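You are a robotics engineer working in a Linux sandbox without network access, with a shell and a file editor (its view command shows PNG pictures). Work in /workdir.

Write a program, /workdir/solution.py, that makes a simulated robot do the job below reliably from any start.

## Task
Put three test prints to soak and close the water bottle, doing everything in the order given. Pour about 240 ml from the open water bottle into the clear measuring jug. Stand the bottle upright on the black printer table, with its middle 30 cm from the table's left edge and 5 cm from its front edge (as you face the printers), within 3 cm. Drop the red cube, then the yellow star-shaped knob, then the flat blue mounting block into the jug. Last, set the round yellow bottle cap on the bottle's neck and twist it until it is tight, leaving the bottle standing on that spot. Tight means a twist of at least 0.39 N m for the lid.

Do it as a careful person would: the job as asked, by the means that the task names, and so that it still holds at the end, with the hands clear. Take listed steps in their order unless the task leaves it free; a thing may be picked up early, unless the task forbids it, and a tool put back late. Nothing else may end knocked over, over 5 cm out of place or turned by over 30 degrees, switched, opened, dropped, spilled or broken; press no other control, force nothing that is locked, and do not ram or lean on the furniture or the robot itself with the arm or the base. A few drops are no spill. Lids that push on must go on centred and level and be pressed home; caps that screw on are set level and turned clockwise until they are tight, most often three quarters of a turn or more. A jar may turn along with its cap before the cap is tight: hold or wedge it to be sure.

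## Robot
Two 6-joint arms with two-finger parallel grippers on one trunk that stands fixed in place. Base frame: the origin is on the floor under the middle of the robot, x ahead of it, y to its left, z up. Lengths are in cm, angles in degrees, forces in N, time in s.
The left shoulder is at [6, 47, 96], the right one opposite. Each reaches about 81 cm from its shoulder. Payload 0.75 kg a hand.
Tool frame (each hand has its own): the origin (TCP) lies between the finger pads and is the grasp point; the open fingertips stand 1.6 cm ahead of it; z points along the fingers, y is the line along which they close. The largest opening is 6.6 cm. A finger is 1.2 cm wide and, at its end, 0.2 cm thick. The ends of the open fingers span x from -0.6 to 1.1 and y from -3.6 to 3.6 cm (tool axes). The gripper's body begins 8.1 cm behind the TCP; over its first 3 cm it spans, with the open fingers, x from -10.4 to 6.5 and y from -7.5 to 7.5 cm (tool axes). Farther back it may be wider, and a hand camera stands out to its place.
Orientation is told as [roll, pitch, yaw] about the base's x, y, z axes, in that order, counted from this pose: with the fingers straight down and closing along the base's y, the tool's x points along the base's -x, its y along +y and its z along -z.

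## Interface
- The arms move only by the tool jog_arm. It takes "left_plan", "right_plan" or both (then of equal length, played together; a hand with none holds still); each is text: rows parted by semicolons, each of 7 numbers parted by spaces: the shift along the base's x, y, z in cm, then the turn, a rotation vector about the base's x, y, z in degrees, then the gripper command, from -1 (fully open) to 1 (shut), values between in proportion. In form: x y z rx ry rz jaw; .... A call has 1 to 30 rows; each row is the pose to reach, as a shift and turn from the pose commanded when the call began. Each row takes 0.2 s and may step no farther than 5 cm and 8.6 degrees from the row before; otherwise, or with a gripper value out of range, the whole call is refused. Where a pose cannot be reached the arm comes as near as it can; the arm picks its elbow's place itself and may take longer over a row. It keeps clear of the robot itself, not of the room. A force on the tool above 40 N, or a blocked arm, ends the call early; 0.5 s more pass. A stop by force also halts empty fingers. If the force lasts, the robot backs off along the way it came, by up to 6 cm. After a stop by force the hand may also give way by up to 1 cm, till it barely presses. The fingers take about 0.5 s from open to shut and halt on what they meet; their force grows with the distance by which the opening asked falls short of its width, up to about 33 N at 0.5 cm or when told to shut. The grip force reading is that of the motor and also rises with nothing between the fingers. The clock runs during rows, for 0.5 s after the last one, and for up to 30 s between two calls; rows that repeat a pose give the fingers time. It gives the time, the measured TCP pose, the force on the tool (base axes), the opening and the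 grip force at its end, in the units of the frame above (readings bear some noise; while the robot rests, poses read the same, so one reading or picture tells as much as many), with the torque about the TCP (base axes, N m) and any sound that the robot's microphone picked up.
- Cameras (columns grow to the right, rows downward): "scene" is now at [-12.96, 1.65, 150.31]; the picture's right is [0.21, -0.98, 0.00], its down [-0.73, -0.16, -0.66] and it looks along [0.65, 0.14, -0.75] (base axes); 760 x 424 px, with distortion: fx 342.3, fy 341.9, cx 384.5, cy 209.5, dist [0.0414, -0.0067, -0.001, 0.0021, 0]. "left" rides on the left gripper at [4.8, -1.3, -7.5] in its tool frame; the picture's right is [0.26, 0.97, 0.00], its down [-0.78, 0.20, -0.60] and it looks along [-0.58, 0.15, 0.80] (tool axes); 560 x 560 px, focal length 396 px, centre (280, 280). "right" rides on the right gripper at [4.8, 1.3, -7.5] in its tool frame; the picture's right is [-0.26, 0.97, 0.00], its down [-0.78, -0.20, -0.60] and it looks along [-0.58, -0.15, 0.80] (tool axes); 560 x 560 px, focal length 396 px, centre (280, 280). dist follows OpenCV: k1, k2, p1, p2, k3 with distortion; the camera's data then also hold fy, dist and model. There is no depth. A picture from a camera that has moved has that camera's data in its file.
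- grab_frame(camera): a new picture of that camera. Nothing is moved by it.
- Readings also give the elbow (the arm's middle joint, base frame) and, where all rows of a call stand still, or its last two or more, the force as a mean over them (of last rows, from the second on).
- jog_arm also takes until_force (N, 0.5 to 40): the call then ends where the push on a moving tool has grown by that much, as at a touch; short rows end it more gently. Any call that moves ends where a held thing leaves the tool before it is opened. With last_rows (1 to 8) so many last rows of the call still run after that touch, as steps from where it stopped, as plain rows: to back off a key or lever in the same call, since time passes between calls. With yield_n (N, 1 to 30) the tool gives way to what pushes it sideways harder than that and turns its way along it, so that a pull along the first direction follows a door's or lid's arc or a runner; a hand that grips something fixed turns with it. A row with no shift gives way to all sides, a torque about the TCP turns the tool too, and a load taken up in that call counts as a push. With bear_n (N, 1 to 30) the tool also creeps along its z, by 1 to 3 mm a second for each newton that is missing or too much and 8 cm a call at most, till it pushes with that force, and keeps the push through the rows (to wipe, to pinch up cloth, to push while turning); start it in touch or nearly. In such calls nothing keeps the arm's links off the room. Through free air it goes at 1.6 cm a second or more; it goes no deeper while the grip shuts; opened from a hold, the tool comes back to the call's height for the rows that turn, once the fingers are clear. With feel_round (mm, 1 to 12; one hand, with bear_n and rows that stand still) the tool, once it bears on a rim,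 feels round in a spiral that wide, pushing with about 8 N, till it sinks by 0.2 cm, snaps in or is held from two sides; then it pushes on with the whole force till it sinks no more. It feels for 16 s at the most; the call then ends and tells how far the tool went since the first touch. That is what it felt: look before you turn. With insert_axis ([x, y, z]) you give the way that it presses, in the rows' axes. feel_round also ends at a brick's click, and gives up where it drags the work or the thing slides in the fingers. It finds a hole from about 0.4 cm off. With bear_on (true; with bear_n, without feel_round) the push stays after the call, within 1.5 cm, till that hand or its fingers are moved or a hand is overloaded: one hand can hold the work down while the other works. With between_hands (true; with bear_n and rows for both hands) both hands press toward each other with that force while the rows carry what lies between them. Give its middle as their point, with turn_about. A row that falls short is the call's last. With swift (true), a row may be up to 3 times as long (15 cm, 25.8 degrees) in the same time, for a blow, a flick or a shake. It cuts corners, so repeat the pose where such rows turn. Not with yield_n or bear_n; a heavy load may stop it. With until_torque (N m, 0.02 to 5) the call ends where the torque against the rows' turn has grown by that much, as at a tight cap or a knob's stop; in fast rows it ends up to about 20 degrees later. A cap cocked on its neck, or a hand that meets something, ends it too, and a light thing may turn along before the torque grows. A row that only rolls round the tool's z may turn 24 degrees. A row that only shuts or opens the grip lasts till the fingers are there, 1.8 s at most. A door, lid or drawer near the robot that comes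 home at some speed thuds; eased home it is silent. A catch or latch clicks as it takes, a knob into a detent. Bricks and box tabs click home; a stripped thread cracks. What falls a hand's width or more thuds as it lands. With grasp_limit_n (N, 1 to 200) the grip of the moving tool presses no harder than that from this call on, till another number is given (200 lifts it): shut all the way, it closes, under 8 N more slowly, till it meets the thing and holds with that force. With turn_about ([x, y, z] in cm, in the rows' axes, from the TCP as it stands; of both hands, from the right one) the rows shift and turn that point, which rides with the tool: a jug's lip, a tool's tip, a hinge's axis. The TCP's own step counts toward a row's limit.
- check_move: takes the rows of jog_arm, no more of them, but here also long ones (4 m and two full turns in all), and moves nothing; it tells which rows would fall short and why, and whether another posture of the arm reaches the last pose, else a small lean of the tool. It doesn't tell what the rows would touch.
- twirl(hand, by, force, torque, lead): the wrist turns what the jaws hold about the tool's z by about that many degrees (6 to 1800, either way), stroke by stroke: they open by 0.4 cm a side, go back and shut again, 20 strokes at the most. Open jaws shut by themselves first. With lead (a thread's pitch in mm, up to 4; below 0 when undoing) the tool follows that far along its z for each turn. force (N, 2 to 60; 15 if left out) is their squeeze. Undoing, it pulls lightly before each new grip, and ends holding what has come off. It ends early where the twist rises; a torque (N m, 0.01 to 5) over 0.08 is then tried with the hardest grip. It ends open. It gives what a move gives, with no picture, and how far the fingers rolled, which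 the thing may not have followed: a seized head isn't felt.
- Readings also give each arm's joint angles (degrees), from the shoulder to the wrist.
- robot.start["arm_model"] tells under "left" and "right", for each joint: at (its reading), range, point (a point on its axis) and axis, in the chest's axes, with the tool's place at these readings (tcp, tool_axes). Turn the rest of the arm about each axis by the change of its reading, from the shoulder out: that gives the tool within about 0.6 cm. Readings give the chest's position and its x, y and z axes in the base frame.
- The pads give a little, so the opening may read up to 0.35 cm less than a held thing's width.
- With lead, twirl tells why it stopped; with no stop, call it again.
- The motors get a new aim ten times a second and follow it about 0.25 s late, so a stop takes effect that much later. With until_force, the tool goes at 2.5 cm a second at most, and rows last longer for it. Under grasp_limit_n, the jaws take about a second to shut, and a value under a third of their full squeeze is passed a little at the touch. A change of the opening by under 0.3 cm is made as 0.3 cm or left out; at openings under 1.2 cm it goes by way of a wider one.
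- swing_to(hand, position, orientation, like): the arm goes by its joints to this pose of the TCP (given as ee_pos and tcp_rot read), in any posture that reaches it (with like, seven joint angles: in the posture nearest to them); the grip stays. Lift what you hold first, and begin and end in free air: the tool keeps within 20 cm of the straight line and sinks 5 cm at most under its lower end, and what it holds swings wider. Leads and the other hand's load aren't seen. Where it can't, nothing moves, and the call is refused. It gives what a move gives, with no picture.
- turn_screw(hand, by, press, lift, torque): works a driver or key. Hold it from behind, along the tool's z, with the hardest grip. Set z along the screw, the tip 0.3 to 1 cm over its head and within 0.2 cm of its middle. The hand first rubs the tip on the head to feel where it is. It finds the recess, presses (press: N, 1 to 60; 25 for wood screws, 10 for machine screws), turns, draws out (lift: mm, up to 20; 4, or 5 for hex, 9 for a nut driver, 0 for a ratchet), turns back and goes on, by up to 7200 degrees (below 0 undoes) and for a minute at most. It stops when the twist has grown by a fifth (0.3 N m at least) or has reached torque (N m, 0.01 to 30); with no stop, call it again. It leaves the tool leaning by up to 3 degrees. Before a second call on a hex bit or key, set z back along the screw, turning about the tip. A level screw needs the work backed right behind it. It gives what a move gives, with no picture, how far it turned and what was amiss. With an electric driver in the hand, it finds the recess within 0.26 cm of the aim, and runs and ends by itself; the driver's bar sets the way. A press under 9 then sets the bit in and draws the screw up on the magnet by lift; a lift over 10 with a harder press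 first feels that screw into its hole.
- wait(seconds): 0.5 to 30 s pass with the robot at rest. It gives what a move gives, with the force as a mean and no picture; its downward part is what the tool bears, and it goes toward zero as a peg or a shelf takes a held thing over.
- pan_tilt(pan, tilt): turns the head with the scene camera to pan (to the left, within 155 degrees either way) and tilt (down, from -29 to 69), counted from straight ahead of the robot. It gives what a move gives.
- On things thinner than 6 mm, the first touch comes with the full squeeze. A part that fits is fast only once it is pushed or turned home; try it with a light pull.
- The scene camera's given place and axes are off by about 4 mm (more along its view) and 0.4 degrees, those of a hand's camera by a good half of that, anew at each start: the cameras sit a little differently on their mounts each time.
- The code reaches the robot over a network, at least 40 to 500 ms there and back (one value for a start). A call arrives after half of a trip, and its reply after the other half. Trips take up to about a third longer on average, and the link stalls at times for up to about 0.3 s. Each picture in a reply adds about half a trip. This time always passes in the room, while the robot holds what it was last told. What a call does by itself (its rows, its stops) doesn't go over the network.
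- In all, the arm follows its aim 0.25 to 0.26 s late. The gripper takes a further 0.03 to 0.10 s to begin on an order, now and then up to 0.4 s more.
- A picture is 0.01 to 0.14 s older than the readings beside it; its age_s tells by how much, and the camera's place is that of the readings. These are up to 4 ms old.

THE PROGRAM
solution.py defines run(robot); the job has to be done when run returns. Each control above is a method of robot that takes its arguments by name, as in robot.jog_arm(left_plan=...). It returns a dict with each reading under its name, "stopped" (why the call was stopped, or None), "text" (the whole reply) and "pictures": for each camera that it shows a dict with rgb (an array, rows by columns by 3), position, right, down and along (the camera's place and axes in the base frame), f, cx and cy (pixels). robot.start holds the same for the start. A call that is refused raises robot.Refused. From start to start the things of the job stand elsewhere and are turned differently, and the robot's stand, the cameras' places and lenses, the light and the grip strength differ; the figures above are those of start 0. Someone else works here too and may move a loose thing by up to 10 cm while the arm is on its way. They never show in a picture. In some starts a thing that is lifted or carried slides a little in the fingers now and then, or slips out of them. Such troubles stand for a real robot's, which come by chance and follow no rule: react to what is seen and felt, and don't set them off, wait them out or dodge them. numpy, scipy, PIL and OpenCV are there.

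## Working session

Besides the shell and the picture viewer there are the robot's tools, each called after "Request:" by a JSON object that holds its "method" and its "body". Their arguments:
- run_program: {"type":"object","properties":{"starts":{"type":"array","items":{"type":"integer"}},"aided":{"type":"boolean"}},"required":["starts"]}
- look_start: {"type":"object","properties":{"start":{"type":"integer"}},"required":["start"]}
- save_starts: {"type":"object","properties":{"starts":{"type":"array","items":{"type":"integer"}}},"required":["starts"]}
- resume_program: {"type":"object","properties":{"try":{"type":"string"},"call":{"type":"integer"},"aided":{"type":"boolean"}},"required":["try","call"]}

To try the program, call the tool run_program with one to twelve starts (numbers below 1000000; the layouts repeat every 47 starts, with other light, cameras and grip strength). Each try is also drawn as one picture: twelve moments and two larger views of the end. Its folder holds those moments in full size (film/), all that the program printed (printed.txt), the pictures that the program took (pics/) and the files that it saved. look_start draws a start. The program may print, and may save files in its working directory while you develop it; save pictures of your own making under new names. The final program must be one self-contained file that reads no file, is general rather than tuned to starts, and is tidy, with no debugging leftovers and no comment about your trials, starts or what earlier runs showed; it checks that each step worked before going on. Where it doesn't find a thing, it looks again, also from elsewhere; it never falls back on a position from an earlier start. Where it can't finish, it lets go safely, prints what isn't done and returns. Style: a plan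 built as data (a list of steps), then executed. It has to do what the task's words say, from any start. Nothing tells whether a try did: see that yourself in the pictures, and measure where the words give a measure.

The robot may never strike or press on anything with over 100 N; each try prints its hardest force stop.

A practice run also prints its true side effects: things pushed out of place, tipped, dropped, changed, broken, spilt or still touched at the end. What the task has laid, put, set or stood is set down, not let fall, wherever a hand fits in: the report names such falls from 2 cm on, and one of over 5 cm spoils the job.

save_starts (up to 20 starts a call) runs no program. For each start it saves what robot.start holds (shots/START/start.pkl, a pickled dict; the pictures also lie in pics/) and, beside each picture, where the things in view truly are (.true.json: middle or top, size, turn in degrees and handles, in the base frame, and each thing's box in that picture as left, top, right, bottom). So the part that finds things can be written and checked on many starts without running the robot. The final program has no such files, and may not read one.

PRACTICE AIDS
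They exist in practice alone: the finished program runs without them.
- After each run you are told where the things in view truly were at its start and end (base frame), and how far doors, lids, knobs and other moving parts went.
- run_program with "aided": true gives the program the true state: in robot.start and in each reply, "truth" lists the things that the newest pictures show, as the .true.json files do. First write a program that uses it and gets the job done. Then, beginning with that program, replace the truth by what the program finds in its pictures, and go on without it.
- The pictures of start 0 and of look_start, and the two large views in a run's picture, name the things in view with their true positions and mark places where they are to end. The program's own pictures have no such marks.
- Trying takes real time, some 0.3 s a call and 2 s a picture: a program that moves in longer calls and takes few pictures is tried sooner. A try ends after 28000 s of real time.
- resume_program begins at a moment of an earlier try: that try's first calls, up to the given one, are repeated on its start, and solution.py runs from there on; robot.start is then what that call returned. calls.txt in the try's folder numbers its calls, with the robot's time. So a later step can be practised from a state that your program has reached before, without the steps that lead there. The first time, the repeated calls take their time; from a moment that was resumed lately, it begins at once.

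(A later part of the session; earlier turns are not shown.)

```bash
cd /workdir; cat src/f_gauge* src/g_job* src/h_pour*
```

```text
# ---------------------------------------------------------------- measuring

# What the bottle can hold (ml) at a tilt (degrees).
TILTS = np.arange(70, 104, 2)
KEPT = np.array([474, 463, 448, 428, 401, 364, 321, 275, 228, 182, 136, 94, 57, 28, 13, 5, 0])


def jug_bore(height):
    return 4.74 + 0.07 * height


def water_in_jug(empty, view, foot):
    """Millilitres in the jug: the picture differs from the empty one up to the far edge of the water."""
    heights = np.arange(-0.6, 6, 0.025)
    wall = level(heading_of(foot - view.place) + np.arange(-60, 61, 1.5))
    wall = foot + jug_bore(heights)[:, None, None] * wall + heights[:, None, None] * UP
    before, after = (v.sample(np.log(cv2.GaussianBlur(v.rgb.astype(np.float32), (0, 0), 0.8) + 10), v.project(wall))
                     for v in (empty, view))
    after -= np.median((after - before)[heights > 4.5], (0, 1))
    change = np.maximum(after - ndimage.maximum_filter(before, (9, 3, 1)), ndimage.minimum_filter(before, (9, 3, 1)) - after)
    change = ramp(change.max(-1), 0.02, 0.08)[:, view.sees(view.project(wall)).all(0)]
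    fading = np.exp(-np.arange(30) / 20)
    steps = np.convolve(change.mean(1), np.r_[-fading[::-1], fading] / fading.sum(), "valid")
    if not steps.max() > 0.2:
        return 0.0
    depth = max(heights[steps.argmax() + 30] - 0.4, 0)
    return np.pi * jug_bore(0.35 + depth / 2) ** 2 * depth


class Held:
    """A thing between the fingers, with its foot and its upright axis in the tool frame."""

    RADII = {"cube": 2.4, "knob": 2.6, "mount": 3.2, "cap": 1.7}

    def __init__(self, name, arm, foot):
        tcp, self.axes = arm.pose
        self.name, self.foot, self.upward = name, self.axes.T @ (foot - tcp) * [1, 0, 1], self.axes.T @ UP

    def balls(self):
        return np.array([[*(self.foot + 1.2 * self.upward), self.RADII[self.name]]])


class HeldBottle(Held):
    """Follows the bottle's place in the fingers by the print on its label."""

    def __init__(self, arm, foot):
        super().__init__("bottle", arm, foot)
        self.first, self.picture = (self.foot, self.upward), arm.look_at_fingers()

    @property
    def mouth(self):
        return self.foot + BOTTLE_PROFILE[-1][0] * self.upward

    def balls(self):
        heights = np.array([1.6, 4, 6.5, 9, 11.5, 13.5, 15.5, 17.5, 19.3, 20.4])
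        return np.c_[self.foot + heights[:, None] * self.upward, np.interp(heights, *np.array(BOTTLE_PROFILE).T) + 0.1]

    def tilt(self, axes):
        return np.degrees(np.arccos((axes @ self.upward)[2]))

    def upright(self, heading):
        """Tool axes with which the bottle stands upright."""
        ahead = unit(UP - self.upward[2] * self.upward)
        return about(2, heading) @ np.array([ahead, np.cross(self.upward, ahead), self.upward])

    def update(self, view):
        """Returns whether the label was recognised."""
        sift = cv2.SIFT_create(1500, contrastThreshold=0.02)
        (old, old_marks), (new, new_marks) = (sift.detectAndCompute(v.grey, None) for v in (self.picture, view))
        if min(len(old), len(new)) < 10:
            return False
        pairs = [a for a, b in cv2.BFMatcher().knnMatch(old_marks, new_marks, 2) if a.distance < 0.8 * b.distance]
        pixels = np.array([old[a.queryIdx].pt + new[a.trainIdx].pt for a in pairs]).reshape(-1, 4)
        if len(pixels) < 10:
            return False
        foot, upward = self.first
        rays, start = self.picture.rays(pixels[:, :2]), self.picture.place - foot
        across, offset = np.cross(rays, upward), np.cross(start, upward)
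        nearest = -(across @ offset) / norm(across) ** 2
        inside = 3.2 ** 2 - norm(offset + nearest[:, None] * across) ** 2
        points = start + rays * (nearest - np.sqrt(np.maximum(inside, 0)) / norm(across))[:, None]
        on_label = (inside > 1) & (np.abs(points @ upward - 8.3) < 2.7)
        points, seen = points[on_label] + foot, pixels[on_label, 2:]

        def miss(change):
            return view.project(points @ turn(change[3:]).T + change[:3]) - seen

        change = np.zeros(6)
        for scale in (30, 10, 3, 1.5):
            change = least_squares(lambda c: np.r_[miss(c).ravel(), c / [0.5, 0.1, 0.5, 5, 5, 2]], change,
                                   loss="cauchy", f_scale=scale).x
        if np.count_nonzero(norm(miss(change)) < 3) < 8:
            return False
        self.foot, self.upward = turn(change[3:]) @ foot + change[:3], turn(change[3:]) @ upward
        log("slid", change, np.count_nonzero(norm(miss(change)) < 3), len(points))
        return True
# ---------------------------------------------------------------- the job

# Hand poses (x, y, z, heading, dip, roll) from which the table is surveyed, and where the hands wait.
SURVEY = {
    "left": [(40, 28, 106, -100, 40, 140), (40, 2, 106, -60, 60, -150), (28, 24, 108, -70, 30, -120),
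             (38, 30, 104, 10, 100, 100), (40, 22, 106, 30, 120, 100), (30, 14, 106, -60, 80, 0),
             (14, 2, 106, 20, 70, 40), (18, 16, 108, 10, 40, 120)],
    "right": [(38, -30, 106, 100, 30, 100), (40, -28, 104, 90, 70, -70), (36, -18, 104, 40, 110, -40),
              (32, 2, 110, 80, 60, 150), (30, -8, 106, 70, 80, 20), (16, -2, 108, -20, 30, -130),
              (18, -24, 106, 20, 40, -120), (24, -30, 104, -20, 60, -120)]}
PARKED = {"left": (20, 36, 112, -30, 80, 0), "right": (20, -36, 112, 30, 80, 0)}
UNSURVEYED = [Box((20, -100, 0), (200, 100, 99)), Box((62, -100, 0), (200, 100, 200)), Box((-50, -100, 0), (20, 100, 90))]

Way = namedtuple("Way", "number joints room cost")


class Workplace:
    """Moving about and looking."""

    def __init__(self, robot):
        self.robot, self.room, self.scene, self.placed = robot, None, None, []
        self.arms = {hand: Arm(robot, hand) for hand in HANDS}
        self.left, self.right = self.arms["left"], self.arms["right"]

    def other(self, arm):
        return self.right if arm is self.left else self.left

    def obstacles(self, arm, *without):
        other = self.other(arm)
        return (self.room.obstacles(*without) if self.room else UNSURVEYED) + [Balls(*arm_balls(other, other.joints, other.opening))]

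    def go(self, arm, joints):
        """Takes a free way to a posture, slowly where it is narrow."""
        obstacles = self.obstacles(arm)
        path = free_way(arm, joints, obstacles)
        room = ndimage.minimum_filter1d(clearance(arm, path, obstacles, arm.opening), 5)
        arm.follow(path, np.clip(0.7 * room, 1, 4), 7)

    def go_to_pose(self, arm, pose):
        self.go(arm, arm.chain.inverse(np.array(pose[:3]), tool_axes(*pose[3:]), 1))

    def park(self, arm):
        self.go_to_pose(arm, PARKED[arm.name])

    def back_out(self, arm, distance=5.0):
        """Draws the hand straight out from among the things, in the direction with the most room."""
        tcp, axes = arm.pose
        ways = [arm.line(tcp + distance * unit(share * UP - (1 - share) * axes[:, 2]), axes) for share in (0.1, 0.3, 0.5, 0.7, 1)]
        ways = [way for way in ways if way is not None]
        rooms = [np.minimum(clearance(arm, way, self.obstacles(arm), arm.opening), 2) for way in ways]
        if ways:
            arm.follow(ways[np.argmax([3 * room.min() + room.mean() for room in rooms])], 0.8)

    def best_way(self, arm, places, turns, cost, handled=(), opening=MAX_OPENING, least=0.4, plenty=2.0, bends=(1, -1)):
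        """Of many ways (axis 0), each a short list of poses (axis 1), the cheapest that the arm can go."""
        joints = np.concatenate([arm.chain.inverse(places, turns, bent) for bent in bends])
        opening = np.tile(np.broadcast_to(opening, cost.shape), len(bends))
        travel = np.abs(joints[:, 0] - arm.joints).max(1) / 100 + (joints[:, 0, 4] * arm.bent < 0)
        cost = np.tile(cost, len(bends)) + travel + 3.0 * ~arm.workable(joints, 15).all(1)
        smooth = np.abs(np.diff(joints, axis=1, prepend=joints[:, :1])).max((1, 2)) < 70
        ways = np.flatnonzero(arm.workable(joints, 7).all(1) & smooth)
        obstacles, handled, best = self.obstacles(arm, *handled), self.room.bodies(handled), Way(0, None, 0.0, np.inf)
        for batch in np.array_split(ways[np.argsort(cost[ways])], len(ways) // 100 + 1):
            if not len(batch) or cost[batch[0]] > best.cost:
                break
            room = clearance(arm, joints[batch], obstacles, opening[batch, None], handled).min(1)
            total = np.where(room > least, cost[batch] + 10 * np.maximum(plenty - room, 0), np.inf)
            if total.min() < best.cost:
                at = total.argmin()
                best = Way(batch[at] % len(places), joints[batch[at]], room[at], total[at])
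        if best.joints is None:
            raise Trouble(f"the {arm.name} hand has no room")
        return best

    def aim_camera(self, arm, points, eyes, cost):
        """Moves the hand's camera to one of these places, so that it sees the points past the fingers."""
        which, roll, raised = grid(np.arange(len(eyes)), np.arange(0, 360, 15), [-20, -12, -4])
        sight = unit(points.mean(0) - eyes[which])
        turns = tool_axes(heading_of(sight), -np.degrees(np.arcsin(sight[:, 2])), roll) @ about(0, raised) @ arm.mount[1].T
        places = eyes[which] - turns @ arm.mount[0]
        hidden = 1 - arm.window.sees(arm.window.project((points - places[:, None]) @ turns)).mean(1)
        way = self.best_way(arm, places[:, None], turns[:, None], cost[which] + 30 * hidden, least=1.5, plenty=3)
        self.go(arm, way.joints[0])
        arm.rest(1.0)

    def look(self, camera):
        """A view in which the arms and what they hold are marked as hidden."""
        if camera == "scene":
            view = View(camera, self.robot.grab_frame(camera=camera)["pictures"][camera])
            view.place, view.axes = self.scene or view.told
        else:
            view = self.arms[camera].look()
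        for arm in self.arms.values():
            centres, radii = arm_balls(arm, arm.joints, arm.opening)
            shown = len(arm.load) if arm.name == camera else None
            view.cover_balls(centres[:shown], radii[:shown])
        log("view", view)
        return view

    def tour(self, arms):
        """Views of the table from all round."""
        views = []
        for arm in arms:
            arm.grip(MAX_OPENING)
            for pose in SURVEY[arm.name]:
                joints = arm.chain.inverse(np.array(pose[:3]), tool_axes(*pose[3:]), 1)
                if self.room is None or clearance(arm, joints, self.obstacles(arm), MAX_OPENING) > 2:
                    self.go(arm, joints)
                    arm.rest()
                    views.append(self.look(arm.name))
            self.park(arm)
        return views

    def search(self, name, views):
        return OUTLINES[name].search(views, (self.room.spot(0, 58)[:2], self.room.spot(26, 0)[:2]), self.room.corner[2])

    def find_things(self, views):
        held = [arm.held.name for arm in self.arms.values() if arm.held]
        for name in OUTLINES:
            if name not in held + self.placed:
                found = self.search(name, views)
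                log("found", name, found)
                self.room.things.pop(name, None)
                if found.quality > RECOGNISED[name]:
                    self.room.things[name] = found[:2]
                elif name in PRINTS and "jug" in self.room.things and floats(name, views, self.place_of("jug")):
                    self.placed.append(name)

    def place_of(self, name):
        if name not in self.room.things:
            raise Trouble(f"the {name} is not found")
        return self.room.things[name][0]

    def check_places(self, *names):
        """Makes sure that none of these things is seen elsewhere than where it was."""
        views = [self.look(camera) for camera in ("scene", *HANDS)]
        for name in names:
            if name in self.room.things:
                found = OUTLINES[name].fit(views, self.place_of(name))
                log("check", name, found.foot - self.place_of(name), round(found.quality, 2))
                if found.quality < 1.5 * RECOGNISED[name]:
                    found = max(found, self.search(name, views), key=lambda found: found.quality)
                    log("   search", name, found.foot - self.place_of(name), round(found.quality, 2))
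                if found.quality > RECOGNISED[name] and norm(found.foot - self.place_of(name)) > 1.0:
                    raise Trouble(f"the {name} has been moved")

    def survey(self):
        """Calibrates the arms on the table's pattern, and finds the table and the things."""
        for arm in self.arms.values():
            arm.learn_mount(self.robot.start)
            self.park(arm)
        self.robot.pan_tilt(pan=0, tilt=50)
        views = [self.look("scene"), *self.tour(self.arms.values())]
        points = calibrate(self.arms, views)
        self.scene = views[0].place, views[0].axes
        self.room = Room(*find_corner(views, np.median(points[:, 2])))
        log("corner", self.room.corner, self.room.heading)
        self.find_things(views[1:])
        for name in OUTLINES:
            self.place_of(name)
# ---------------------------------------------------------------- the bottle

GRIP_HEIGHT = 9.3
CARRY_HEIGHT = 16.5
FIRM, HARDEST = 25, 200


def around(foot, radius, heights):
    """Points on rings around an upright axis."""
    heading, height = grid(np.arange(0, 360, 30), heights)
    return foot + radius * level(heading) + height[:, None] * UP


class Pouring(Workplace):
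    """Taking the bottle, pouring from it and standing it."""

    def __init__(self, robot):
        super().__init__(robot)
        self.fills = []

    def reach_around_bottle(self, arm, natural, bends):
        """Comes up to the bottle's shoulder and slides the open fingers down around its body."""
        foot = self.place_of("bottle")
        heading, dip = grid(natural + np.arange(-80, 81, 5), [8, 14])
        steps = np.array([(-7, 17.5), (0.5, 17), (0.5, 13), (0.5, GRIP_HEIGHT)])
        places = foot + steps[:, :1] * level(heading)[:, None] + steps[:, 1:] * UP
        turns = np.repeat(tool_axes(heading, dip)[:, None], len(steps), 1)
        way = self.best_way(arm, places, turns, dip / 4 + np.abs(heading - natural) / 15, ["bottle"], bends=bends)
        places, axes, across = places[way.number], turns[way.number, 0], level(heading[way.number] + 90)
        arm.grip(MAX_OPENING)
        self.go(arm, way.joints[0])
        arm.rest()
        seen = OUTLINES["bottle"].fit([self.look(arm.name)], foot)
        log("bottle", heading[way.number], dip[way.number], way.room, seen.foot - foot, seen.quality)
        if seen.quality < RECOGNISED["bottle"] or norm(seen.foot - foot) > 1.2:
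            raise Trouble("the bottle is not where it was")
        self.check_places("bottle", "jug")
        shift = across * (across @ (seen.foot - foot))
        arm.reach(places[1] + shift, axes, within=0.15)
        arm.reach(places[3] + shift, axes, 1.0)
        self.room.things["bottle"] = foot + shift, 0.0

    def grip_bottle(self, arm, force):
        arm.grip(0, force)
        if arm.opening < 4.5:
            raise Trouble("the fingers missed the bottle")

    def take_bottle(self):
        arm = self.right
        if not arm.held:
            self.reach_around_bottle(arm, 20, (-1,))
            self.grip_bottle(arm, FIRM)
            arm.held = HeldBottle(arm, self.room.things.pop("bottle")[0])
        self.carry_bottle()

    def carry_bottle(self):
        """Brings the held bottle upright and higher than the jug."""
        arm, bottle = self.right, self.right.held
        tcp, axes = arm.pose
        upright = bottle.upright(heading_of(axes[:, 2]))
        rise = self.room.corner[2] + CARRY_HEIGHT - (tcp + upright @ bottle.foot)[2]
        arm.reach(tcp + rise * UP, axes, 1.5)
        arm.reach(tcp + rise * UP, upright, 1.5, 4)
        self.check_bottle()

    def check_bottle(self):
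        arm = self.right
        if not arm.held.update(arm.look_at_fingers()):
            log("label not recognised")
        if arm.opening < 4:
            raise Trouble("the bottle has slipped out")

    def pouring_poses(self, heading, height, tilts):
        """Poses that tip the bottle to the hand's left until its mouth is over the jug."""
        bottle, left = self.right.held, level(heading + 90)
        turns = bottle.upright(heading)[..., None, :, :] @ about(2, -np.append(tilts, 88))
        mouth = self.place_of("jug") + np.multiply.outer(height, UP) - 1.0 * left
        away = 8 * ramp(tilts, 66, 10)[:, None] * UP - 2 * ramp(tilts, 60, 0)[:, None] * left[..., None, :]
        return (mouth - turns[..., -1, :, :] @ bottle.mouth)[..., None, :] + away, turns[..., :-1, :, :]

    def watch_jug(self):
        foot = self.place_of("jug")
        heading, distance, height = grid(np.arange(80, 200, 10), [21, 24], [6.5, 8])
        eyes = foot + distance[:, None] * level(heading) + height[:, None] * UP
        self.aim_camera(self.left, around(foot, 5.5, [0, 2, 4, 6, 14.5]), eyes, np.abs(heading - 125) / 15 + height + distance / 3)

    def tip_bottle(self, amount, empty):
        """Tips the bottle further, step by step, while the left camera follows the water in the jug.

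        Each level that is read tells how much the bottle held at first. Without a picture of the empty jug
        the tilt alone decides."""
        arm, goal = self.right, 80.0
        for _ in range(10):
            arm.roll(arm.held.tilt(arm.pose[1]) - goal, 0.3 if self.fills else 0.6)
            arm.rest(5)
            self.check_bottle()
            tilt = arm.held.tilt(arm.pose[1])
            kept = np.interp(tilt, TILTS, KEPT)
            seen = water_in_jug(empty, self.look("left"), self.place_of("jug")) if empty else 0
            if seen > 25 and seen + kept < KEPT[0] + 50:
                self.fills.append(seen + kept)
            fill = np.median(self.fills[-3:]) if self.fills else 0
            missing = amount - max(0, kept and np.clip(seen + kept, fill - 10, fill + 10) - kept if seen > 25 else fill - kept)
            log("tilt", np.array([goal, tilt, seen, missing]), np.array(self.fills), arm.pose[0] + arm.pose[1] @ arm.held.mouth - self.place_of("jug"))
            if missing < 6 or tilt > 99:
                break
            goal = min(tilt + 4, 100, np.interp(missing * (0.8 if missing > 45 else 1) - kept, -KEPT, TILTS))
        arm.roll(tilt - 66, 4)
        return amount - missing

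    def pour(self, amount):
        arm = self.right
        self.watch_jug()
        self.take_bottle()
        self.check_places("jug")
        heading, height = grid(np.arange(-50, 71, 5), [18.5, 19.3, 20.1, 21])
        places, turns = self.pouring_poses(heading, height, np.array([0, 25, 50, 66, 82, 98]))
        way = self.best_way(arm, places, turns, np.abs(heading - 10) / 15 + 2 * height, opening=arm.opening,
                            least=0.5, plenty=1.0, bends=(arm.bent,))
        heading, height = heading[way.number], height[way.number]
        log("pour", heading, height, way.room)
        arm.reach(places[way.number, 0], turns[way.number, 0], 1.5, 4)
        self.check_places("jug")
        path = arm.track(*self.pouring_poses(heading, height, np.arange(1, 67)), arm.joints)
        if path is None:
            raise Trouble("the bottle cannot be tipped here")
        arm.follow(path, 1.5, 4)
        self.check_bottle()
        arm.reach(*(pose[0] for pose in self.pouring_poses(heading, height, np.array([68]))), 0.5, 1, within=0.4)
        self.check_places("jug")
        empty = None if self.fills else self.look("left")
        poured = self.tip_bottle(amount, empty)
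        arm.follow(path[::-1], 1.5, 4)
        log("poured", poured, empty and water_in_jug(empty, self.look("left"), self.place_of("jug")))
        if poured < 0.9 * amount:
            raise Trouble("too little water is in the jug")
        self.park(self.left)

    def stand_bottle(self):
        """Stands the bottle on its spot, unless it is there."""
        arm, spot = self.right, self.room.spot(*BOTTLE_SPOT)
        if not arm.held and norm(self.place_of("bottle") - spot) < 1.8:
            return
        self.take_bottle()
        self.check_places(*OUTLINES)
        bottle = arm.held
        heading, aside, out = grid(np.arange(-40, 91, 5), np.arange(0, 360, 45), [0, 0.8, 1.6])
        feet, turns = spot + out[:, None] * level(aside), bottle.upright(heading)
        steps = np.array([(0, CARRY_HEIGHT), (0, 8), (0, 1.0), (0, 0)])
        places = (feet - turns @ bottle.foot)[:, None] + steps[:, :1] * level(heading)[:, None] + steps[:, 1:] * UP
        way = self.best_way(arm, places, np.repeat(turns[:, None], len(steps), 1), np.abs(heading - 20) / 15 + 10 * out,
                            ["table"], plenty=1.2, bends=(arm.bent,))
        places, foot, heading = places[way.number], feet[way.number], heading[way.number]
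        arm.reach(places[0], turns[way.number], 1.5, 4)
        self.check_bottle()
        axes = bottle.upright(heading)
        arm.reach(foot - axes @ bottle.foot + 1.5 * UP, axes, 1.5, within=0.3)
        self.check_bottle()
        axes = bottle.upright(heading)
        arm.reach(foot - axes @ bottle.foot - 0.5 * UP, axes, 0.3, 1)
        arm.rest()
        tcp, axes = arm.pose
        log("stood", heading, way.room, tcp + axes @ bottle.foot - spot, bottle.tilt(axes), arm.force)
        arm.grip(MAX_OPENING)
        arm.held, self.room.things["bottle"] = None, (np.append((tcp + axes @ bottle.foot)[:2], spot[2]), 0.0)
        arm.reach(arm.pose[0] - 6 * level(heading) + UP, axes, 1.0)
        self.back_out(arm)
        self.park(arm)
        self.check_places("bottle")
```

```bash
cd /workdir; cat src/i_pick* src/j_cap* src/k_run*
```

```text
# ---------------------------------------------------------------- small things

# A way to pinch a thing: the size of the part that is pinched (length, width, or diameter alone), the height of
# the pinch, the height of the surface that the fingertips stay above, and what speaks against it.
Pinch = namedtuple("Pinch", "size height floor cost")
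PINCHES = {"cube": [Pinch((3, 3), 2.0, 0.2, 0), Pinch((3, 3), 2.6, 1.0, 2)],
           "knob": [Pinch((1.9,), 2.2, 1.2, 0), Pinch((4.8,), 0.85, 0, 1)],
           "mount": [Pinch((5, 4.05), 0.85, 0, 0)],
           "cap": [Pinch((3.2,), 0.85, 0, 0)]}
TIP_GAP = 0.25


def pinch_width(pinch, closing):
    """How wide the part is along a direction (degrees from its own heading)."""
    return np.full(np.shape(closing), pinch.size[0]) if len(pinch.size) == 1 else np.abs(level(closing)[..., :2]) @ pinch.size


def pinch_poses(pinch, foot, closing, dip, lean, opening):
    """Poses from which the hand looks at a thing, comes down over it, and pinches it."""
    axes = tool_axes(closing - 90, dip)
    beyond = (pinch.height - pinch.floor - TIP_GAP - 0.6 * np.abs(np.cos(np.radians(dip)))) / np.sin(np.radians(dip))
    back = np.array([2.5, 0, 0]) + 1.6 - np.minimum(beyond, 1.6)[..., None]
    steps = np.array([3.0, 1.5, 0])[:, None] * UP - back[..., None] * axes[..., None, :, 2]
    leaning = turn(level(closing - 90) * np.asarray(lean)[..., None])
    height = pinch.height + np.abs(np.sin(np.radians(lean))) * opening / 2
    places = foot + np.asarray(height)[..., None, None] * UP + steps @ leaning.mT
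    return places, np.repeat((leaning @ axes)[..., None, :, :], 3, -3)


Pick = namedtuple("Pick", "cost arm pinch closing dip lean opening joints")


class Picking(Pouring):
    """Picking up the small things, setting them aside and dropping them into the jug."""

    def best_pinch(self, arm, name, pinch, closing, dip, lean, play):
        foot, heading = self.place_of(name), self.room.things[name][1]
        opening = np.minimum(pinch_width(pinch, closing) + np.abs(lean) / 30 + play, MAX_OPENING)
        askew = np.abs(wrap(closing, 90)) * (len(pinch.size) > 1)
        cost = pinch.cost + askew / 5 + np.abs(lean) / 3 + np.abs(dip - 90) / 20 + 5 * (1.8 - play)
        way = self.best_way(arm, *pinch_poses(pinch, foot, heading + closing, dip, lean, opening), cost,
                            [name, "table"], opening, least=-1.0, plenty=1.5)
        return Pick(way.cost, arm, pinch, *(values[way.number] for values in (closing, dip, lean, opening)), way.joints)

    def plan_pick(self, name, arms, leans=(-12, 0, 12)):
        """The best way to pinch a thing: a rough search, then a fine one around its result."""
        self.place_of(name)
        picks = []
        for arm, pinch in product(arms, PINCHES[name]):
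            with suppress(Trouble):
                rough = self.best_pinch(arm, name, pinch, *grid(np.arange(0, 360, 15), np.arange(20, 161, 10), leans, [1.4]))
                picks.append(self.best_pinch(arm, name, pinch, *grid(
                    rough.closing + np.arange(-15, 16, 3), rough.dip + np.arange(-9, 10, 3),
                    rough.lean + np.linspace(-max(leans), max(leans), len(leans) * 3 - 2), [1.0, 1.4, 1.8])))
        if not picks:
            raise Trouble(f"no hand fits around the {name}")
        return min(picks, key=lambda pick: pick.cost)

    def pick_up(self, name, pick):
        arm, (expected, heading) = pick.arm, self.room.things[name]
        arm.grip(pick.opening)
        self.go(arm, pick.joints[0])
        arm.rest()
        seen = OUTLINES[name].fit([self.look(arm.name)], expected)
        log("pick", name, arm.name, np.array([pick.cost, heading + pick.closing - 90, pick.dip, pick.lean, pick.opening]), seen.foot - expected, round(seen.heading - heading), round(seen.quality, 2))
        if seen.quality < RECOGNISED[name] or norm(seen.foot - expected) > 0.8:
            raise Trouble(f"the {name} is not where it was")
        places, turns = pinch_poses(pick.pinch, seen.foot, heading + pick.closing, pick.dip, pick.lean, pick.opening)
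        arm.reach(places[1], turns[1], 0.8, within=0.2)
        arm.reach(places[2], turns[2], 0.4, within=0.15)
        log("   at", arm.pose[0] - places[2], arm.force)
        arm.grip(0, HARDEST)
        self.check_grip(arm, name)
        arm.held = Held(name, arm, seen.foot)
        del self.room.things[name]
        arm.reach(places[1], turns[1], 0.6)
        arm.reach(places[0], turns[0], 0.8)
        log("   opening", arm.opening)
        self.check_grip(arm, name)
        return arm

    def check_grip(self, arm, name):
        if arm.opening < 0.8:
            raise Trouble(f"the {name} is not in the fingers")

    def holder(self, name):
        return next((arm for arm in self.arms.values() if arm.held and arm.held.name == name), None)

    def set_down(self, arm):
        """Sets a held thing down on the nearest free part of the table, well away from the bottle's spot."""
        held, spot = arm.held, self.room.spot(*BOTTLE_SPOT)
        front, left, turned = grid(np.arange(2.5, 21, 1.5), np.arange(BOTTLE_SPOT[1] + 15, 54, 2), np.arange(-90, 91, 30))
        feet, axes = self.room.spot(front, left), about(2, turned) @ held.axes
        places = (feet - axes @ held.foot)[:, None] + np.array([5, 0])[:, None] * UP
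        way = self.best_way(arm, places, np.repeat(axes[:, None], 2, 1), norm(feet - spot) / 3 + np.abs(turned) / 60,
                            ["table"], arm.opening + 1.8, plenty=1.2, bends=(arm.bent,))
        foot, place, axes = feet[way.number], places[way.number, 1], axes[way.number]
        self.go(arm, way.joints[0])
        arm.reach(place + UP, axes, 0.8, within=0.2)
        arm.reach(place - 0.3 * UP, axes, 0.3)
        arm.rest()
        log("down", front[way.number], left[way.number], arm.pose[0] - place, arm.force)
        self.check_grip(arm, held.name)
        arm.grip(min(arm.opening + 1.8, MAX_OPENING))
        arm.held, self.room.things[held.name] = None, (foot, turned[way.number])
        arm.reach(place + 3 * UP - 2.5 * axes[:, 2], axes, 0.8)
        seen = OUTLINES[held.name].fit([self.look(arm.name)], foot)
        log("   lies", seen.foot - foot, seen.quality)
        if seen.quality < RECOGNISED[held.name]:
            raise Trouble(f"the {held.name} does not lie where it was put")
        self.room.things[held.name] = seen[:2]

    def drop_in_jug(self, name):
        if name in self.placed:
            return
        arm = self.holder(name) or self.pick_up(name, self.plan_pick(name, self.arms.values()))
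        heading, dip, height, aside = grid(np.arange(0, 360, 15), np.arange(10, 171, 10), np.arange(10, 19.1, 1.5), [-1.5, 0, 1.5])
        axes = tool_axes(heading, dip)
        low = self.place_of("jug") + height[:, None] * UP + aside[:, None] * level(heading) - axes @ arm.load[0, :3]
        rise = np.maximum(JUG_HEIGHT + 4.5 - height, 1)[:, None, None] * np.array([1, 0.5, 0])[:, None]
        places = low[:, None] + rise * unit(UP - axes[:, None, :, 2]) / unit(UP - axes[:, None, :, 2])[..., 2:]
        way = self.best_way(arm, places, np.repeat(axes[:, None], 3, 1), height + np.abs(aside), opening=arm.opening + 1,
                            least=0.6, plenty=1.2, bends=(arm.bent,))
        log("drop", heading[way.number], dip[way.number], height[way.number], aside[way.number], way.room)
        places, axes = places[way.number], axes[way.number]
        self.go(arm, way.joints[0])
        self.check_places("jug")
        arm.reach(places[2], axes, 1.0)
        self.check_grip(arm, name)
        arm.grip(arm.opening + 1)
        arm.held = None
        arm.rest()
        arm.reach(places[0], axes, 1.0)
        views = [self.look(arm.name)]
        self.park(arm)
        if not floats(name, views + [self.look("scene")], self.place_of("jug")):
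            raise Trouble(f"the {name} is not seen in the jug")
        self.placed.append(name)
# ---------------------------------------------------------------- the cap

RING = Outline([Prism("pale yellow", circle(1.6), 19.6, 19.9)])
RIM, CAP_SEAT = 21.25, 20.55
CAP_IN_FINGERS = np.array([0, 0, 1.65])
WRIST_TRAVEL = 160

# The cap's way onto the neck: its tilt, how far short of the neck's axis and how far above the rim it is, cm a row.
BESIDE_NECK = 28, 4.6, 2.0
HOOK_READY = 28, 0.9, 0.15
HOOKING = [((28, -0.4, 0.15), 0.2), ((0, -0.55, -0.5), 0.2), ((0, 0, -0.75), 0.2)]


class Capping(Picking):
    """Closing the bottle: the left hand steadies it, the right one works the cap."""

    def __init__(self, robot):
        super().__init__(robot)
        self.twisted = 0.0

    def upright_pinch(self):
        """The best way to take the cap from straight above, which screwing it on calls for."""
        return self.best_pinch(self.right, "cap", PINCHES["cap"][0], *grid(np.arange(0, 360, 10), [90], [0], [1.8]))

    def clear_cap(self):
        """Sets the cap aside if the bottle on its spot would leave no room to take it from above."""
        arm = self.holder("cap")
        if not arm:
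            if norm(self.place_of("cap") - self.room.spot(*BOTTLE_SPOT)) > 13:
                with suppress(Trouble):
                    if self.upright_pinch().cost < 5:
                        return
            arm = self.pick_up("cap", self.plan_pick("cap", [self.right], [0]))
        self.set_down(arm)
        self.park(arm)

    def cap_pose(self, tilt, short, above):
        """A pose of the right hand with the cap at the neck, tilted in the arm's plane, the wrist wound back."""
        arm, foot = self.right, self.place_of("bottle")
        outward = heading_of(foot - arm.chain.shoulder)
        axes = turn(-tilt * level(outward + 90)) @ tool_axes(outward + WRIST_TRAVEL, 90)
        cap = arm.held.foot if arm.held else CAP_IN_FINGERS
        return foot + (RIM + above) * UP - short * level(outward) - axes @ cap, axes

    def measure_cap(self, carried):
        """Finds the cap between the fingers. On the way it can only have sunk."""
        arm, held = self.right, self.right.held
        self.check_grip(arm, "cap")
        view = arm.look_at_fingers()
        view.place, view.axes = TOOL_DOWN @ view.place, TOOL_DOWN @ view.axes
        foot = TOOL_DOWN @ held.foot
        seen = OUTLINES["cap"].fit([view], foot, (0.2, 0.07, 0.03)).foot
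        if carried:
            sight = seen - view.place
            seen = np.append(foot[:2], view.place[2] + sight[2] * (foot - view.place)[0] / sight[0])
        log("cap in hand", held.foot, TOOL_DOWN @ seen, view)
        held.foot = TOOL_DOWN @ seen * [1, 0, 1]

    def find_bottle_by(self, outline, height):
        """Corrects the bottle's place by a close look at its top. Returns whether that is seen."""
        view = self.right.look()
        seen = outline.fit([view], self.place_of("bottle") + height * UP)
        log("top", seen.foot - height * UP - self.place_of("bottle"), seen.quality, view)
        if seen.quality > 0.25:
            self.room.things["bottle"] = seen.foot - height * UP, 0.0
        return seen.quality > 0.25

    def seat_cap(self):
        """Hooks the tilted cap over the neck, which centres it, then levels it and lets it go."""
        arm = self.right
        self.pick_up("cap", self.upright_pinch())
        self.measure_cap(carried=False)
        self.go(arm, arm.chain.inverse(*self.cap_pose(*BESIDE_NECK), 1))
        arm.rest()
        self.measure_cap(carried=True)
        if not self.find_bottle_by(RING, 0):
            raise Trouble("the bottle's neck is not seen")
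        arm.reach(*self.cap_pose(*np.add(HOOK_READY, (0, 0.7, 0.7))), 0.5)
        arm.reach(*self.cap_pose(*HOOK_READY), 0.3, within=0.1)
        for pose, speed in HOOKING:
            arm.reach(*self.cap_pose(*pose), speed, 1.5)
            log("   hook", arm.pose[0] - self.cap_pose(*pose)[0], "T")
        self.check_grip(arm, "cap")
        arm.grip(5.5)
        arm.held, self.twisted = None, 0.0
        self.placed.append("cap")

    def grip_seated_cap(self):
        arm = self.right
        arm.grip(5.5)
        if norm(arm.pose[0] - self.cap_pose(0, 0, 0)[0]) < 3:
            arm.reach(arm.pose[0] + 2.5 * UP, arm.pose[1], 0.8)
        self.go(arm, arm.chain.inverse(*self.cap_pose(0, 0, 2.5), 1))
        arm.rest()
        if not self.find_bottle_by(OUTLINES["cap"], CAP_SEAT):
            self.placed.remove("cap")
            raise Trouble("the cap is not on the neck")
        arm.reach(*self.cap_pose(0, 0, CAP_SEAT - RIM), 0.5, within=0.12)
        arm.grip(0, HARDEST)
        self.check_grip(arm, "cap")
        arm.reach(arm.pose[0] - 0.4 * UP, arm.pose[1], 0.2)
        log("   gripped", arm.pose[0] - self.cap_pose(0, 0, CAP_SEAT - RIM)[0], arm.opening, "T")

    def twist_cap(self, most, spin, **options):
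        """Turns the cap clockwise, as far as the wrist goes. Returns whether a stop that was asked for ended it."""
        arm, before = self.right, self.right.joints[5]
        stopped = arm.roll(min(most, WRIST_TRAVEL + 8 - before), spin, **options)
        self.twisted += arm.joints[5] - before
        log("   twisted", self.twisted, stopped, arm.torque[2], arm.opening, "T")
        return stopped

    def tighten_cap(self):
        """Turns on in small steps. Returns whether the twist at the wrist came to be safely above what is asked."""
        twists = []
        while len(twists) < 12 and max(twists, default=0) < TIGHT + 0.22:
            self.twist_cap(4, 2)
            twists.append(self.right.torque[2])
        return max(twists) > TIGHT + 0.12

    def screw_cap(self):
        """Runs the cap down its thread and tightens it. A cap that jams early or never bites is taken off."""
        arm = self.right
        for _ in range(4):
            self.grip_seated_cap()
            if self.twist_cap(360, 5.5, until_torque=0.5 * TIGHT) or arm.torque[2] > 0.5 * TIGHT:
                if self.twisted < 150:
                    break
                if self.tighten_cap():
                    return
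            elif self.twisted > 600:
                break
        else:
            raise Trouble("the cap is not tight yet")
        arm.roll(-WRIST_TRAVEL - 8 - arm.joints[5], 6)
        arm.held = Held("cap", arm, arm.pose[0] + arm.pose[1] @ CAP_IN_FINGERS)
        self.placed.remove("cap")
        arm.reach(arm.pose[0] + 4 * UP, arm.pose[1], 0.4)
        raise Trouble("the cap does not catch its thread")

    def close_bottle(self):
        arm, steady = self.right, self.left
        if "cap" not in self.placed:
            self.clear_cap()
        self.stand_bottle()
        self.reach_around_bottle(steady, -45, (1, -1))
        if "cap" not in self.placed:
            self.seat_cap()
        self.grip_bottle(steady, HARDEST)
        self.screw_cap()
        arm.grip(MAX_OPENING)
        self.back_out(arm)
        self.park(arm)
        steady.grip(MAX_OPENING)
        tcp, axes = steady.pose
        steady.reach(tcp + 7.5 * UP, axes, 1.0)
        steady.reach(tcp + 8 * UP - 7.5 * level(heading_of(axes[:, 2])), axes, 1.5)
        self.park(steady)
        self.check_places("bottle")
# ---------------------------------------------------------------- the plan

class Job(Capping):
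    """Carries out steps, and recovers from what goes wrong in them."""

    TRIES = 5

    def recover(self):
        """Frees the hands that hold nothing, and finds all things anew."""
        for arm in (self.right, self.left):
            arm.rest()
            if arm.held and arm.opening < 0.8:
                arm.held = None
            if self.holder("bottle") is arm:
                self.carry_bottle()
                continue
            if not arm.held:
                arm.grip(min(arm.opening + 1.5, MAX_OPENING))
            self.back_out(arm, 7)
            if not arm.held:
                self.park(arm)
        self.find_things(self.tour([arm for arm in self.arms.values() if not arm.held]))

    def carry_out(self, step, arguments):
        """Returns whether the step was done."""
        for attempt in range(self.TRIES):
            try:
                if attempt and self.room:
                    self.recover()
                step(self, *arguments)
                return True
            except (Trouble, self.robot.Refused) as trouble:
                print("trouble:", trouble)
        return False

    def let_go(self):
        """Puts down what the hands hold and takes them away."""
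        for arm in (self.right, self.left):
            with suppress(Trouble, self.robot.Refused):
                if self.holder("bottle") is arm:
                    self.stand_bottle()
                elif arm.held:
                    self.set_down(arm)
                arm.grip(MAX_OPENING)
                self.back_out(arm, 7)
                self.park(arm)


PLAN = [
    ("find the table and the things", Job.survey, ()),
    ("make room around the bottle's spot", Job.clear_cap, ()),
    ("pour the water into the jug", Job.pour, (WATER,)),
    ("stand the bottle on its spot", Job.stand_bottle, ()),
    ("drop the red cube into the jug", Job.drop_in_jug, ("cube",)),
    ("drop the yellow knob into the jug", Job.drop_in_jug, ("knob",)),
    ("drop the blue mounting block into the jug", Job.drop_in_jug, ("mount",)),
    ("screw the cap on tight", Job.close_bottle, ()),
    ("leave the bottle on its spot", Job.stand_bottle, ()),
]


def run(robot):
    job = Job(robot)
    for number, (words, step, arguments) in enumerate(PLAN):
        if not job.carry_out(step, arguments):
            job.let_go()
            print("not done:", "; ".join(words for words, _, _ in PLAN[number:]))
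            return
        log("done", words, job)
    print("all steps are done")
```

Request:
{"method": "run_program", "body": {"starts": [41,17], "aided": true}}

```text
start 41: the program ran to its end; ended at 705 s after 379 calls; force stops 0; side effects: none; picture: runs/038_start41/film.png
truly, at the start (base frame, cm): water bottle middle [42.9, -3.1, 86.6], turned 179.0 degrees; measuring jug middle [34.6, 9.3, 83.2], turned -95.0 degrees; printer table top [40.0, -2.0, 76.0], turned -90.0 degrees; printed cube middle [35.1, -1.6, 77.5], turned -16.0 degrees; printed knob middle [44.0, -16.0, 77.3], turned -90.0 degrees; printed mount middle [44.0, -23.0, 77.0], turned -90.0 degrees; lid middle [33.0, -9.0, 76.6], turned -90.0 degrees; belt tension knob middle [48.7, -4.0, 81.6], turned to 150.0 degrees (shut 0.0, open 180.0); printed bracket middle [35.1, -23.8, 77.0], turned 2.0 degrees; blue mount brass insert middle [44.0, -23.0, 78.3], slid to -0.0 (shut 0.0, open 0.6); data cable middle [51.8, -2.8, 78.5]; printed fan cover middle [39.3, -31.3, 77.3], turned -85.0 degrees; filament scrap middle [47.7, -24.1, 76.2], turned -70.0 degrees; filament scrap middle [52.8, -7.0, 76.3], turned -20.0 degrees; motor cable middle [62.9, 10.1, 82.9]
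truly, at the end (base frame, cm): water bottle middle [42.9, -3.1, 86.6], turned 179.0 degrees; measuring jug middle [34.6, 9.3, 83.2], turned -95.0 degrees; printer table top [40.0, -2.0, 76.0], turned -90.0 degrees; printed cube middle [35.1, -1.6, 77.5], turned -16.0 degrees; printed knob middle [44.0, -16.0, 77.3], turned -90.0 degrees; printed mount middle [44.0, -23.0, 77.0], turned -90.0 degrees; large printer print key middle [32.9, -51.0, 81.1], slid to -0.0 (shut 0.0, open 0.2); large printer heat key middle [32.9, -53.3, 81.1], slid to -0.0 (shut 0.0, open 0.2); large printer park key middle [32.9, -55.5, 81.1], slid to -0.0 (shut 0.0, open 0.2); printed fan cover middle [39.3, -31.3, 77.3], turned -85.0 degrees; printed bracket middle [35.1, -23.8, 77.0], turned 2.0 degrees; blue mount brass insert middle [44.0, -23.0, 78.3], slid to -0.0 (shut 0.0, open 0.6)
truly, parts that move: belt tension knob turns from 0 (shut) to 180 (open) degrees: 150 at the start, 150 to 150 on the way, 150 at the end; blue mount brass insert slides from 0 (shut) to 6 (open) mm: -0 at the start, -0 to -0 on the way, -0 at the end; large printer print key slides from 0 (shut) to 2 (open) mm: -0 at the start, -0 to -0 on the way, -0 at the end; near spool dryer lid turns from 0 (shut) to 98 (open) degrees: -0 at the start, -0 to -0 on the way, -0 at the end; small printer park key slides from 0 (shut) to 2 (open) mm: -0 at the start, -0 to -0 on the way, -0 at the end; small printer heat key slides from 0 (shut) to 2 (open) mm: -0 at the start, -0 to -0 on the way, -0 at the end; small printer print key slides from 0 (shut) to 2 (open) mm: -0 at the start, -0 to -0 on the way, -0 at the end; small printer head slides from -220 (shut) to 0 (open) mm: -0 at the start, -0 to -0 on the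 way, -0 at the end

start 17: the program ran to its end; ended at 203 s after 101 calls; force stops 0; side effects: water bottle is still touched; picture: runs/038_start17/film.png
truly, at the start (base frame, cm): water bottle middle [48.9, 8.4, 86.6], turned 165.0 degrees; measuring jug middle [42.4, 19.2, 83.2], turned 12.0 degrees; printer table top [45.0, 8.0, 76.0], turned -90.0 degrees; printed cube middle [37.8, 9.6, 77.5], turned -29.0 degrees; printed knob middle [49.0, -6.0, 77.3], turned -90.0 degrees; printed mount middle [49.0, -13.0, 77.0], turned -90.0 degrees; printed bracket middle [40.1, -13.8, 77.0], turned 2.0 degrees; lid middle [38.0, 1.0, 76.6], turned -90.0 degrees; blue mount brass insert middle [49.0, -13.0, 78.3], slid to -0.0 (shut 0.0, open 0.6); printed fan cover middle [44.3, -21.3, 77.3], turned -85.0 degrees; data cable middle [56.8, 7.2, 78.5]; filament scrap middle [52.7, -14.1, 76.2], turned -70.0 degrees
truly, at the end (base frame, cm): water bottle middle [48.9, 8.6, 86.7], turned 165.0 degrees; measuring jug middle [42.4, 19.2, 83.2], turned 12.0 degrees; printer table top [45.0, 8.0, 76.0], turned -90.0 degrees; printed cube middle [37.8, 9.6, 77.5], turned -29.0 degrees; printed knob middle [49.0, -6.0, 77.3], turned -90.0 degrees; printed mount middle [49.0, -13.0, 77.0], turned -90.0 degrees; belt tension knob middle [53.7, 6.0, 81.6], turned to 150.0 degrees (shut 0.0, open 180.0); data cable middle [56.8, 7.2, 78.5]; small build plate middle [68.9, 5.2, 85.4], turned -90.0 degrees; small printer bed middle [69.7, 5.2, 84.8], slid to 0.0 (shut 0.0, open 19.0); motor cable middle [67.9, 20.1, 82.9]; printed bracket middle [40.1, -13.8, 77.0], turned 2.0 degrees; lid middle [54.0, -20.0, 76.6], turned -120.0 degrees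; printed fan cover middle [44.3, -21.3, 77.3], turned -85.0 degrees; small printer middle [78.2, 0.4, 99.6], turned -90.0 degrees; small printer head middle [77.9, -7.1, 93.9], slid to -0.0 (shut -22.0, open 0.0)
truly, parts that move: blue mount brass insert slides from 0 (shut) to 6 (open) mm: -0 at the start, -0 to -0 on the way, -0 at the end; large printer print key slides from 0 (shut) to 2 (open) mm: -0 at the start, -0 to -0 on the way, -0 at the end; small printer print key slides from 0 (shut) to 2 (open) mm: -0 at the start, -0 to -0 on the way, -0 at the end; belt tension knob turns from 0 (shut) to 180 (open) degrees: 150 at the start, 150 to 150 on the way, 150 at the end; camera light button slides from 0 (shut) to 2 (open) mm: -0 at the start, -0 to -0 on the way, -0 at the end; small printer park key slides from 0 (shut) to 2 (open) mm: -0 at the start, -0 to -0 on the way, -0 at the end; small printer heat key slides from 0 (shut) to 2 (open) mm: -0 at the start, -0 to -0 on the way, -0 at the end; small printer bed slides from 0 (shut) to 190 (open) mm: 0 at the start, 0 to 0 on the way, 0 at the end
```

```bash
cd /workdir; cat runs/038_start41/o.txt | cut -c1-220 | head -80; echo; cat runs/038_start17/o.txt | cut -c1-220
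```

```text
56 support [106 59 638 821 531 926 802 546 685 629 192 280 438 252 498 470 354] [0.77 0.01 -0.27 -3.96 1.14 -0.04] [-0.73 -0.54 0.01 3.79 -1.69 -4.55]
56 corner [29.9 15.7 75.98] 0.00
56 found bottle ([42.99 -2.44 75.98] 0.00 0.44)
56 found jug ([34.71 11.38 75.98] 266.34 0.69)
56 found cube ([35.15 -1.02 75.98] 73.99 0.83)
56 found knob ([44.15 -15.34 75.98] 29.86 0.70)
56 found mount ([44.28 -22.36 75.98] 90.03 0.76)
56 found cap ([33.01 -8.43 75.98] 0.00 0.78)
== done find the table and the things state 56 t 97.20
60 pick cap right [0.73 -18. 90. 0. 5. ] [0.07 0.05 0. ] 0 0.94
65 at [0.04 0.04 0.07] [0.8 3.7 5.2]
68 opening 3.03
73 down 17.50 45 [0.08 0.11 0.05] [2.7 1.4 10. ]
76 lies [0.19 0.23 0. ] 0.92
== done make room around the bottle's spot state 77 t 147.60
trouble: the right arm stopped: it fell short
141 found bottle ([42.99 -2.39 75.98] 0.00 0.45)
141 found jug ([34.72 11.39 75.98] 266.46 0.68)
141 found cube ([35.16 -1.01 75.98] 74.25 0.83)
141 found knob ([44.16 -15.32 75.98] 30.69 0.72)
141 found mount ([44.3 -22.37 75.98] 90.00 0.76)
141 found cap ([47.62 -29.11 75.98] 0.00 0.85)
149 bottle 50 8 1.98 [-0.37 -0.37 0. ] 0.40
152 check bottle [-0.38 -0.4 0. ] 0.14
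152 search bottle [1.99 16.84 0. ] 0.23
trouble: the bottle has been moved
214 found bottle ([42.98 -2.41 75.98] 0.00 0.45)
214 found jug ([34.69 11.39 75.98] 265.42 0.68)
214 found cube ([35.16 -0.99 75.98] 74.33 0.82)
214 found knob ([44.19 -15.3 75.98] 30.66 0.71)
214 found mount ([44.3 -22.36 75.98] 90.38 0.78)
214 found cap ([47.62 -29.09 75.98] 0.00 0.84)
222 bottle 50 8 1.99 [-0.38 -0.38 0. ] 0.42
225 check bottle [-0.38 -0.39 0. ] 0.15
225 search bottle [2.22 17. 0. ] 0.23
trouble: the bottle has been moved
287 found bottle ([42.99 -2.4 75.98] 0.00 0.45)
287 found jug ([34.69 11.38 75.98] 266.10 0.68)
287 found cube ([35.16 -0.99 75.98] 74.32 0.82)
287 found knob ([44.17 -15.3 75.98] 30.02 0.71)
287 found mount ([44.3 -22.37 75.98] 90.59 0.77)
287 found cap ([47.65 -29.12 75.98] 0.00 0.85)
295 bottle 50 8 1.98 [-0.4 -0.42 0. ] 0.42
298 check bottle [-0.45 -0.41 0. ] 0.14
298 search bottle [3.59 17.13 0. ] 0.22
trouble: the bottle has been moved
360 found bottle ([42.99 -2.41 75.98] 0.00 0.45)
360 found jug ([34.7 11.38 75.98] 266.04 0.68)
360 found cube ([35.17 -1.01 75.98] 74.13 0.83)
360 found knob ([44.16 -15.3 75.98] 30.00 0.73)
360 found mount ([44.3 -22.36 75.98] 90.33 0.77)
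360 found cap ([47.63 -29.12 75.98] 0.00 0.86)
368 bottle 50 8 1.98 [-0.38 -0.4 0. ] 0.43
371 check bottle [-0.36 -0.35 0. ] 0.14
371 search bottle [2.21 17.13 0. ] 0.23
trouble: the bottle has been moved
not done: pour the water into the jug; stand the bottle on its spot; drop the red cube into the jug; drop the yellow knob into the jug; drop the blue mounting block into the jug; screw the cap on tight; leave the bottle 

57 support [148 148 664 732 415 620 709 488 791 852 408 680 694 587 734 653 557] [0.3 0.25 -0.13 -1.77 -0.42 0.76] [0.78 -0.06 -0.37 -1.74 -1.07 0.2 ]
57 corner [35.1 25.1 75.99] 0.00
57 found bottle ([48.92 8.53 75.99] 0.00 0.47)
57 found jug ([41. 19.03 75.99] 12.20 0.62)
57 found cube ([37.8 9.59 75.99] 60.86 0.88)
57 found knob ([49.05 -5.89 75.99] 30.22 0.82)
57 found mount ([49.13 -12.9 75.99] 90.00 0.90)
57 found cap ([37.88 1.03 75.99] 0.00 0.81)
== done find the table and the things state 57 t 107.50
61 pick cap right [1.22 60. 83. 0. 5. ] [0.13 0.01 0. ] 0 0.95
66 at [0.02 -0.13 -0.11] [-14.3 -22.3 4.1]
69 opening 3.02
74 down 19.00 45 [0.05 -0. 0.01] [-15.2 -8.6 8.7]
77 lies [-0. 0.07 0. ] 0.95
== done make room around the bottle's spot state 78 t 161.20
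86 bottle 40 14 1.67 [-0.44 -0.2 0. ] 0.46
89 check bottle [-0.39 -0.15 0. ] 0.16
89 search bottle [-1.07 14.68 0. ] 0.17
89 check jug [-0.12 -0.08 0. ] 0.24
89 search jug [-0.12 -0.08 0. ] 0.24
trouble: the right arm cannot go straight to [49. 9. 102.]
trouble: the right arm cannot go straight to [49. 9. 102.]
trouble: the right arm cannot go straight to [50. 9. 102.]
trouble: the right arm cannot go straight to [49. 9. 102.]
trouble: the right arm cannot go straight to [50. 9. 102.]
not done: pour the water into the jug; stand the bottle on its spot; drop the red cube into the jug; drop the yellow knob into the jug; drop the blue mounting block into the jug; screw the cap on tight; leave the bottle 
```

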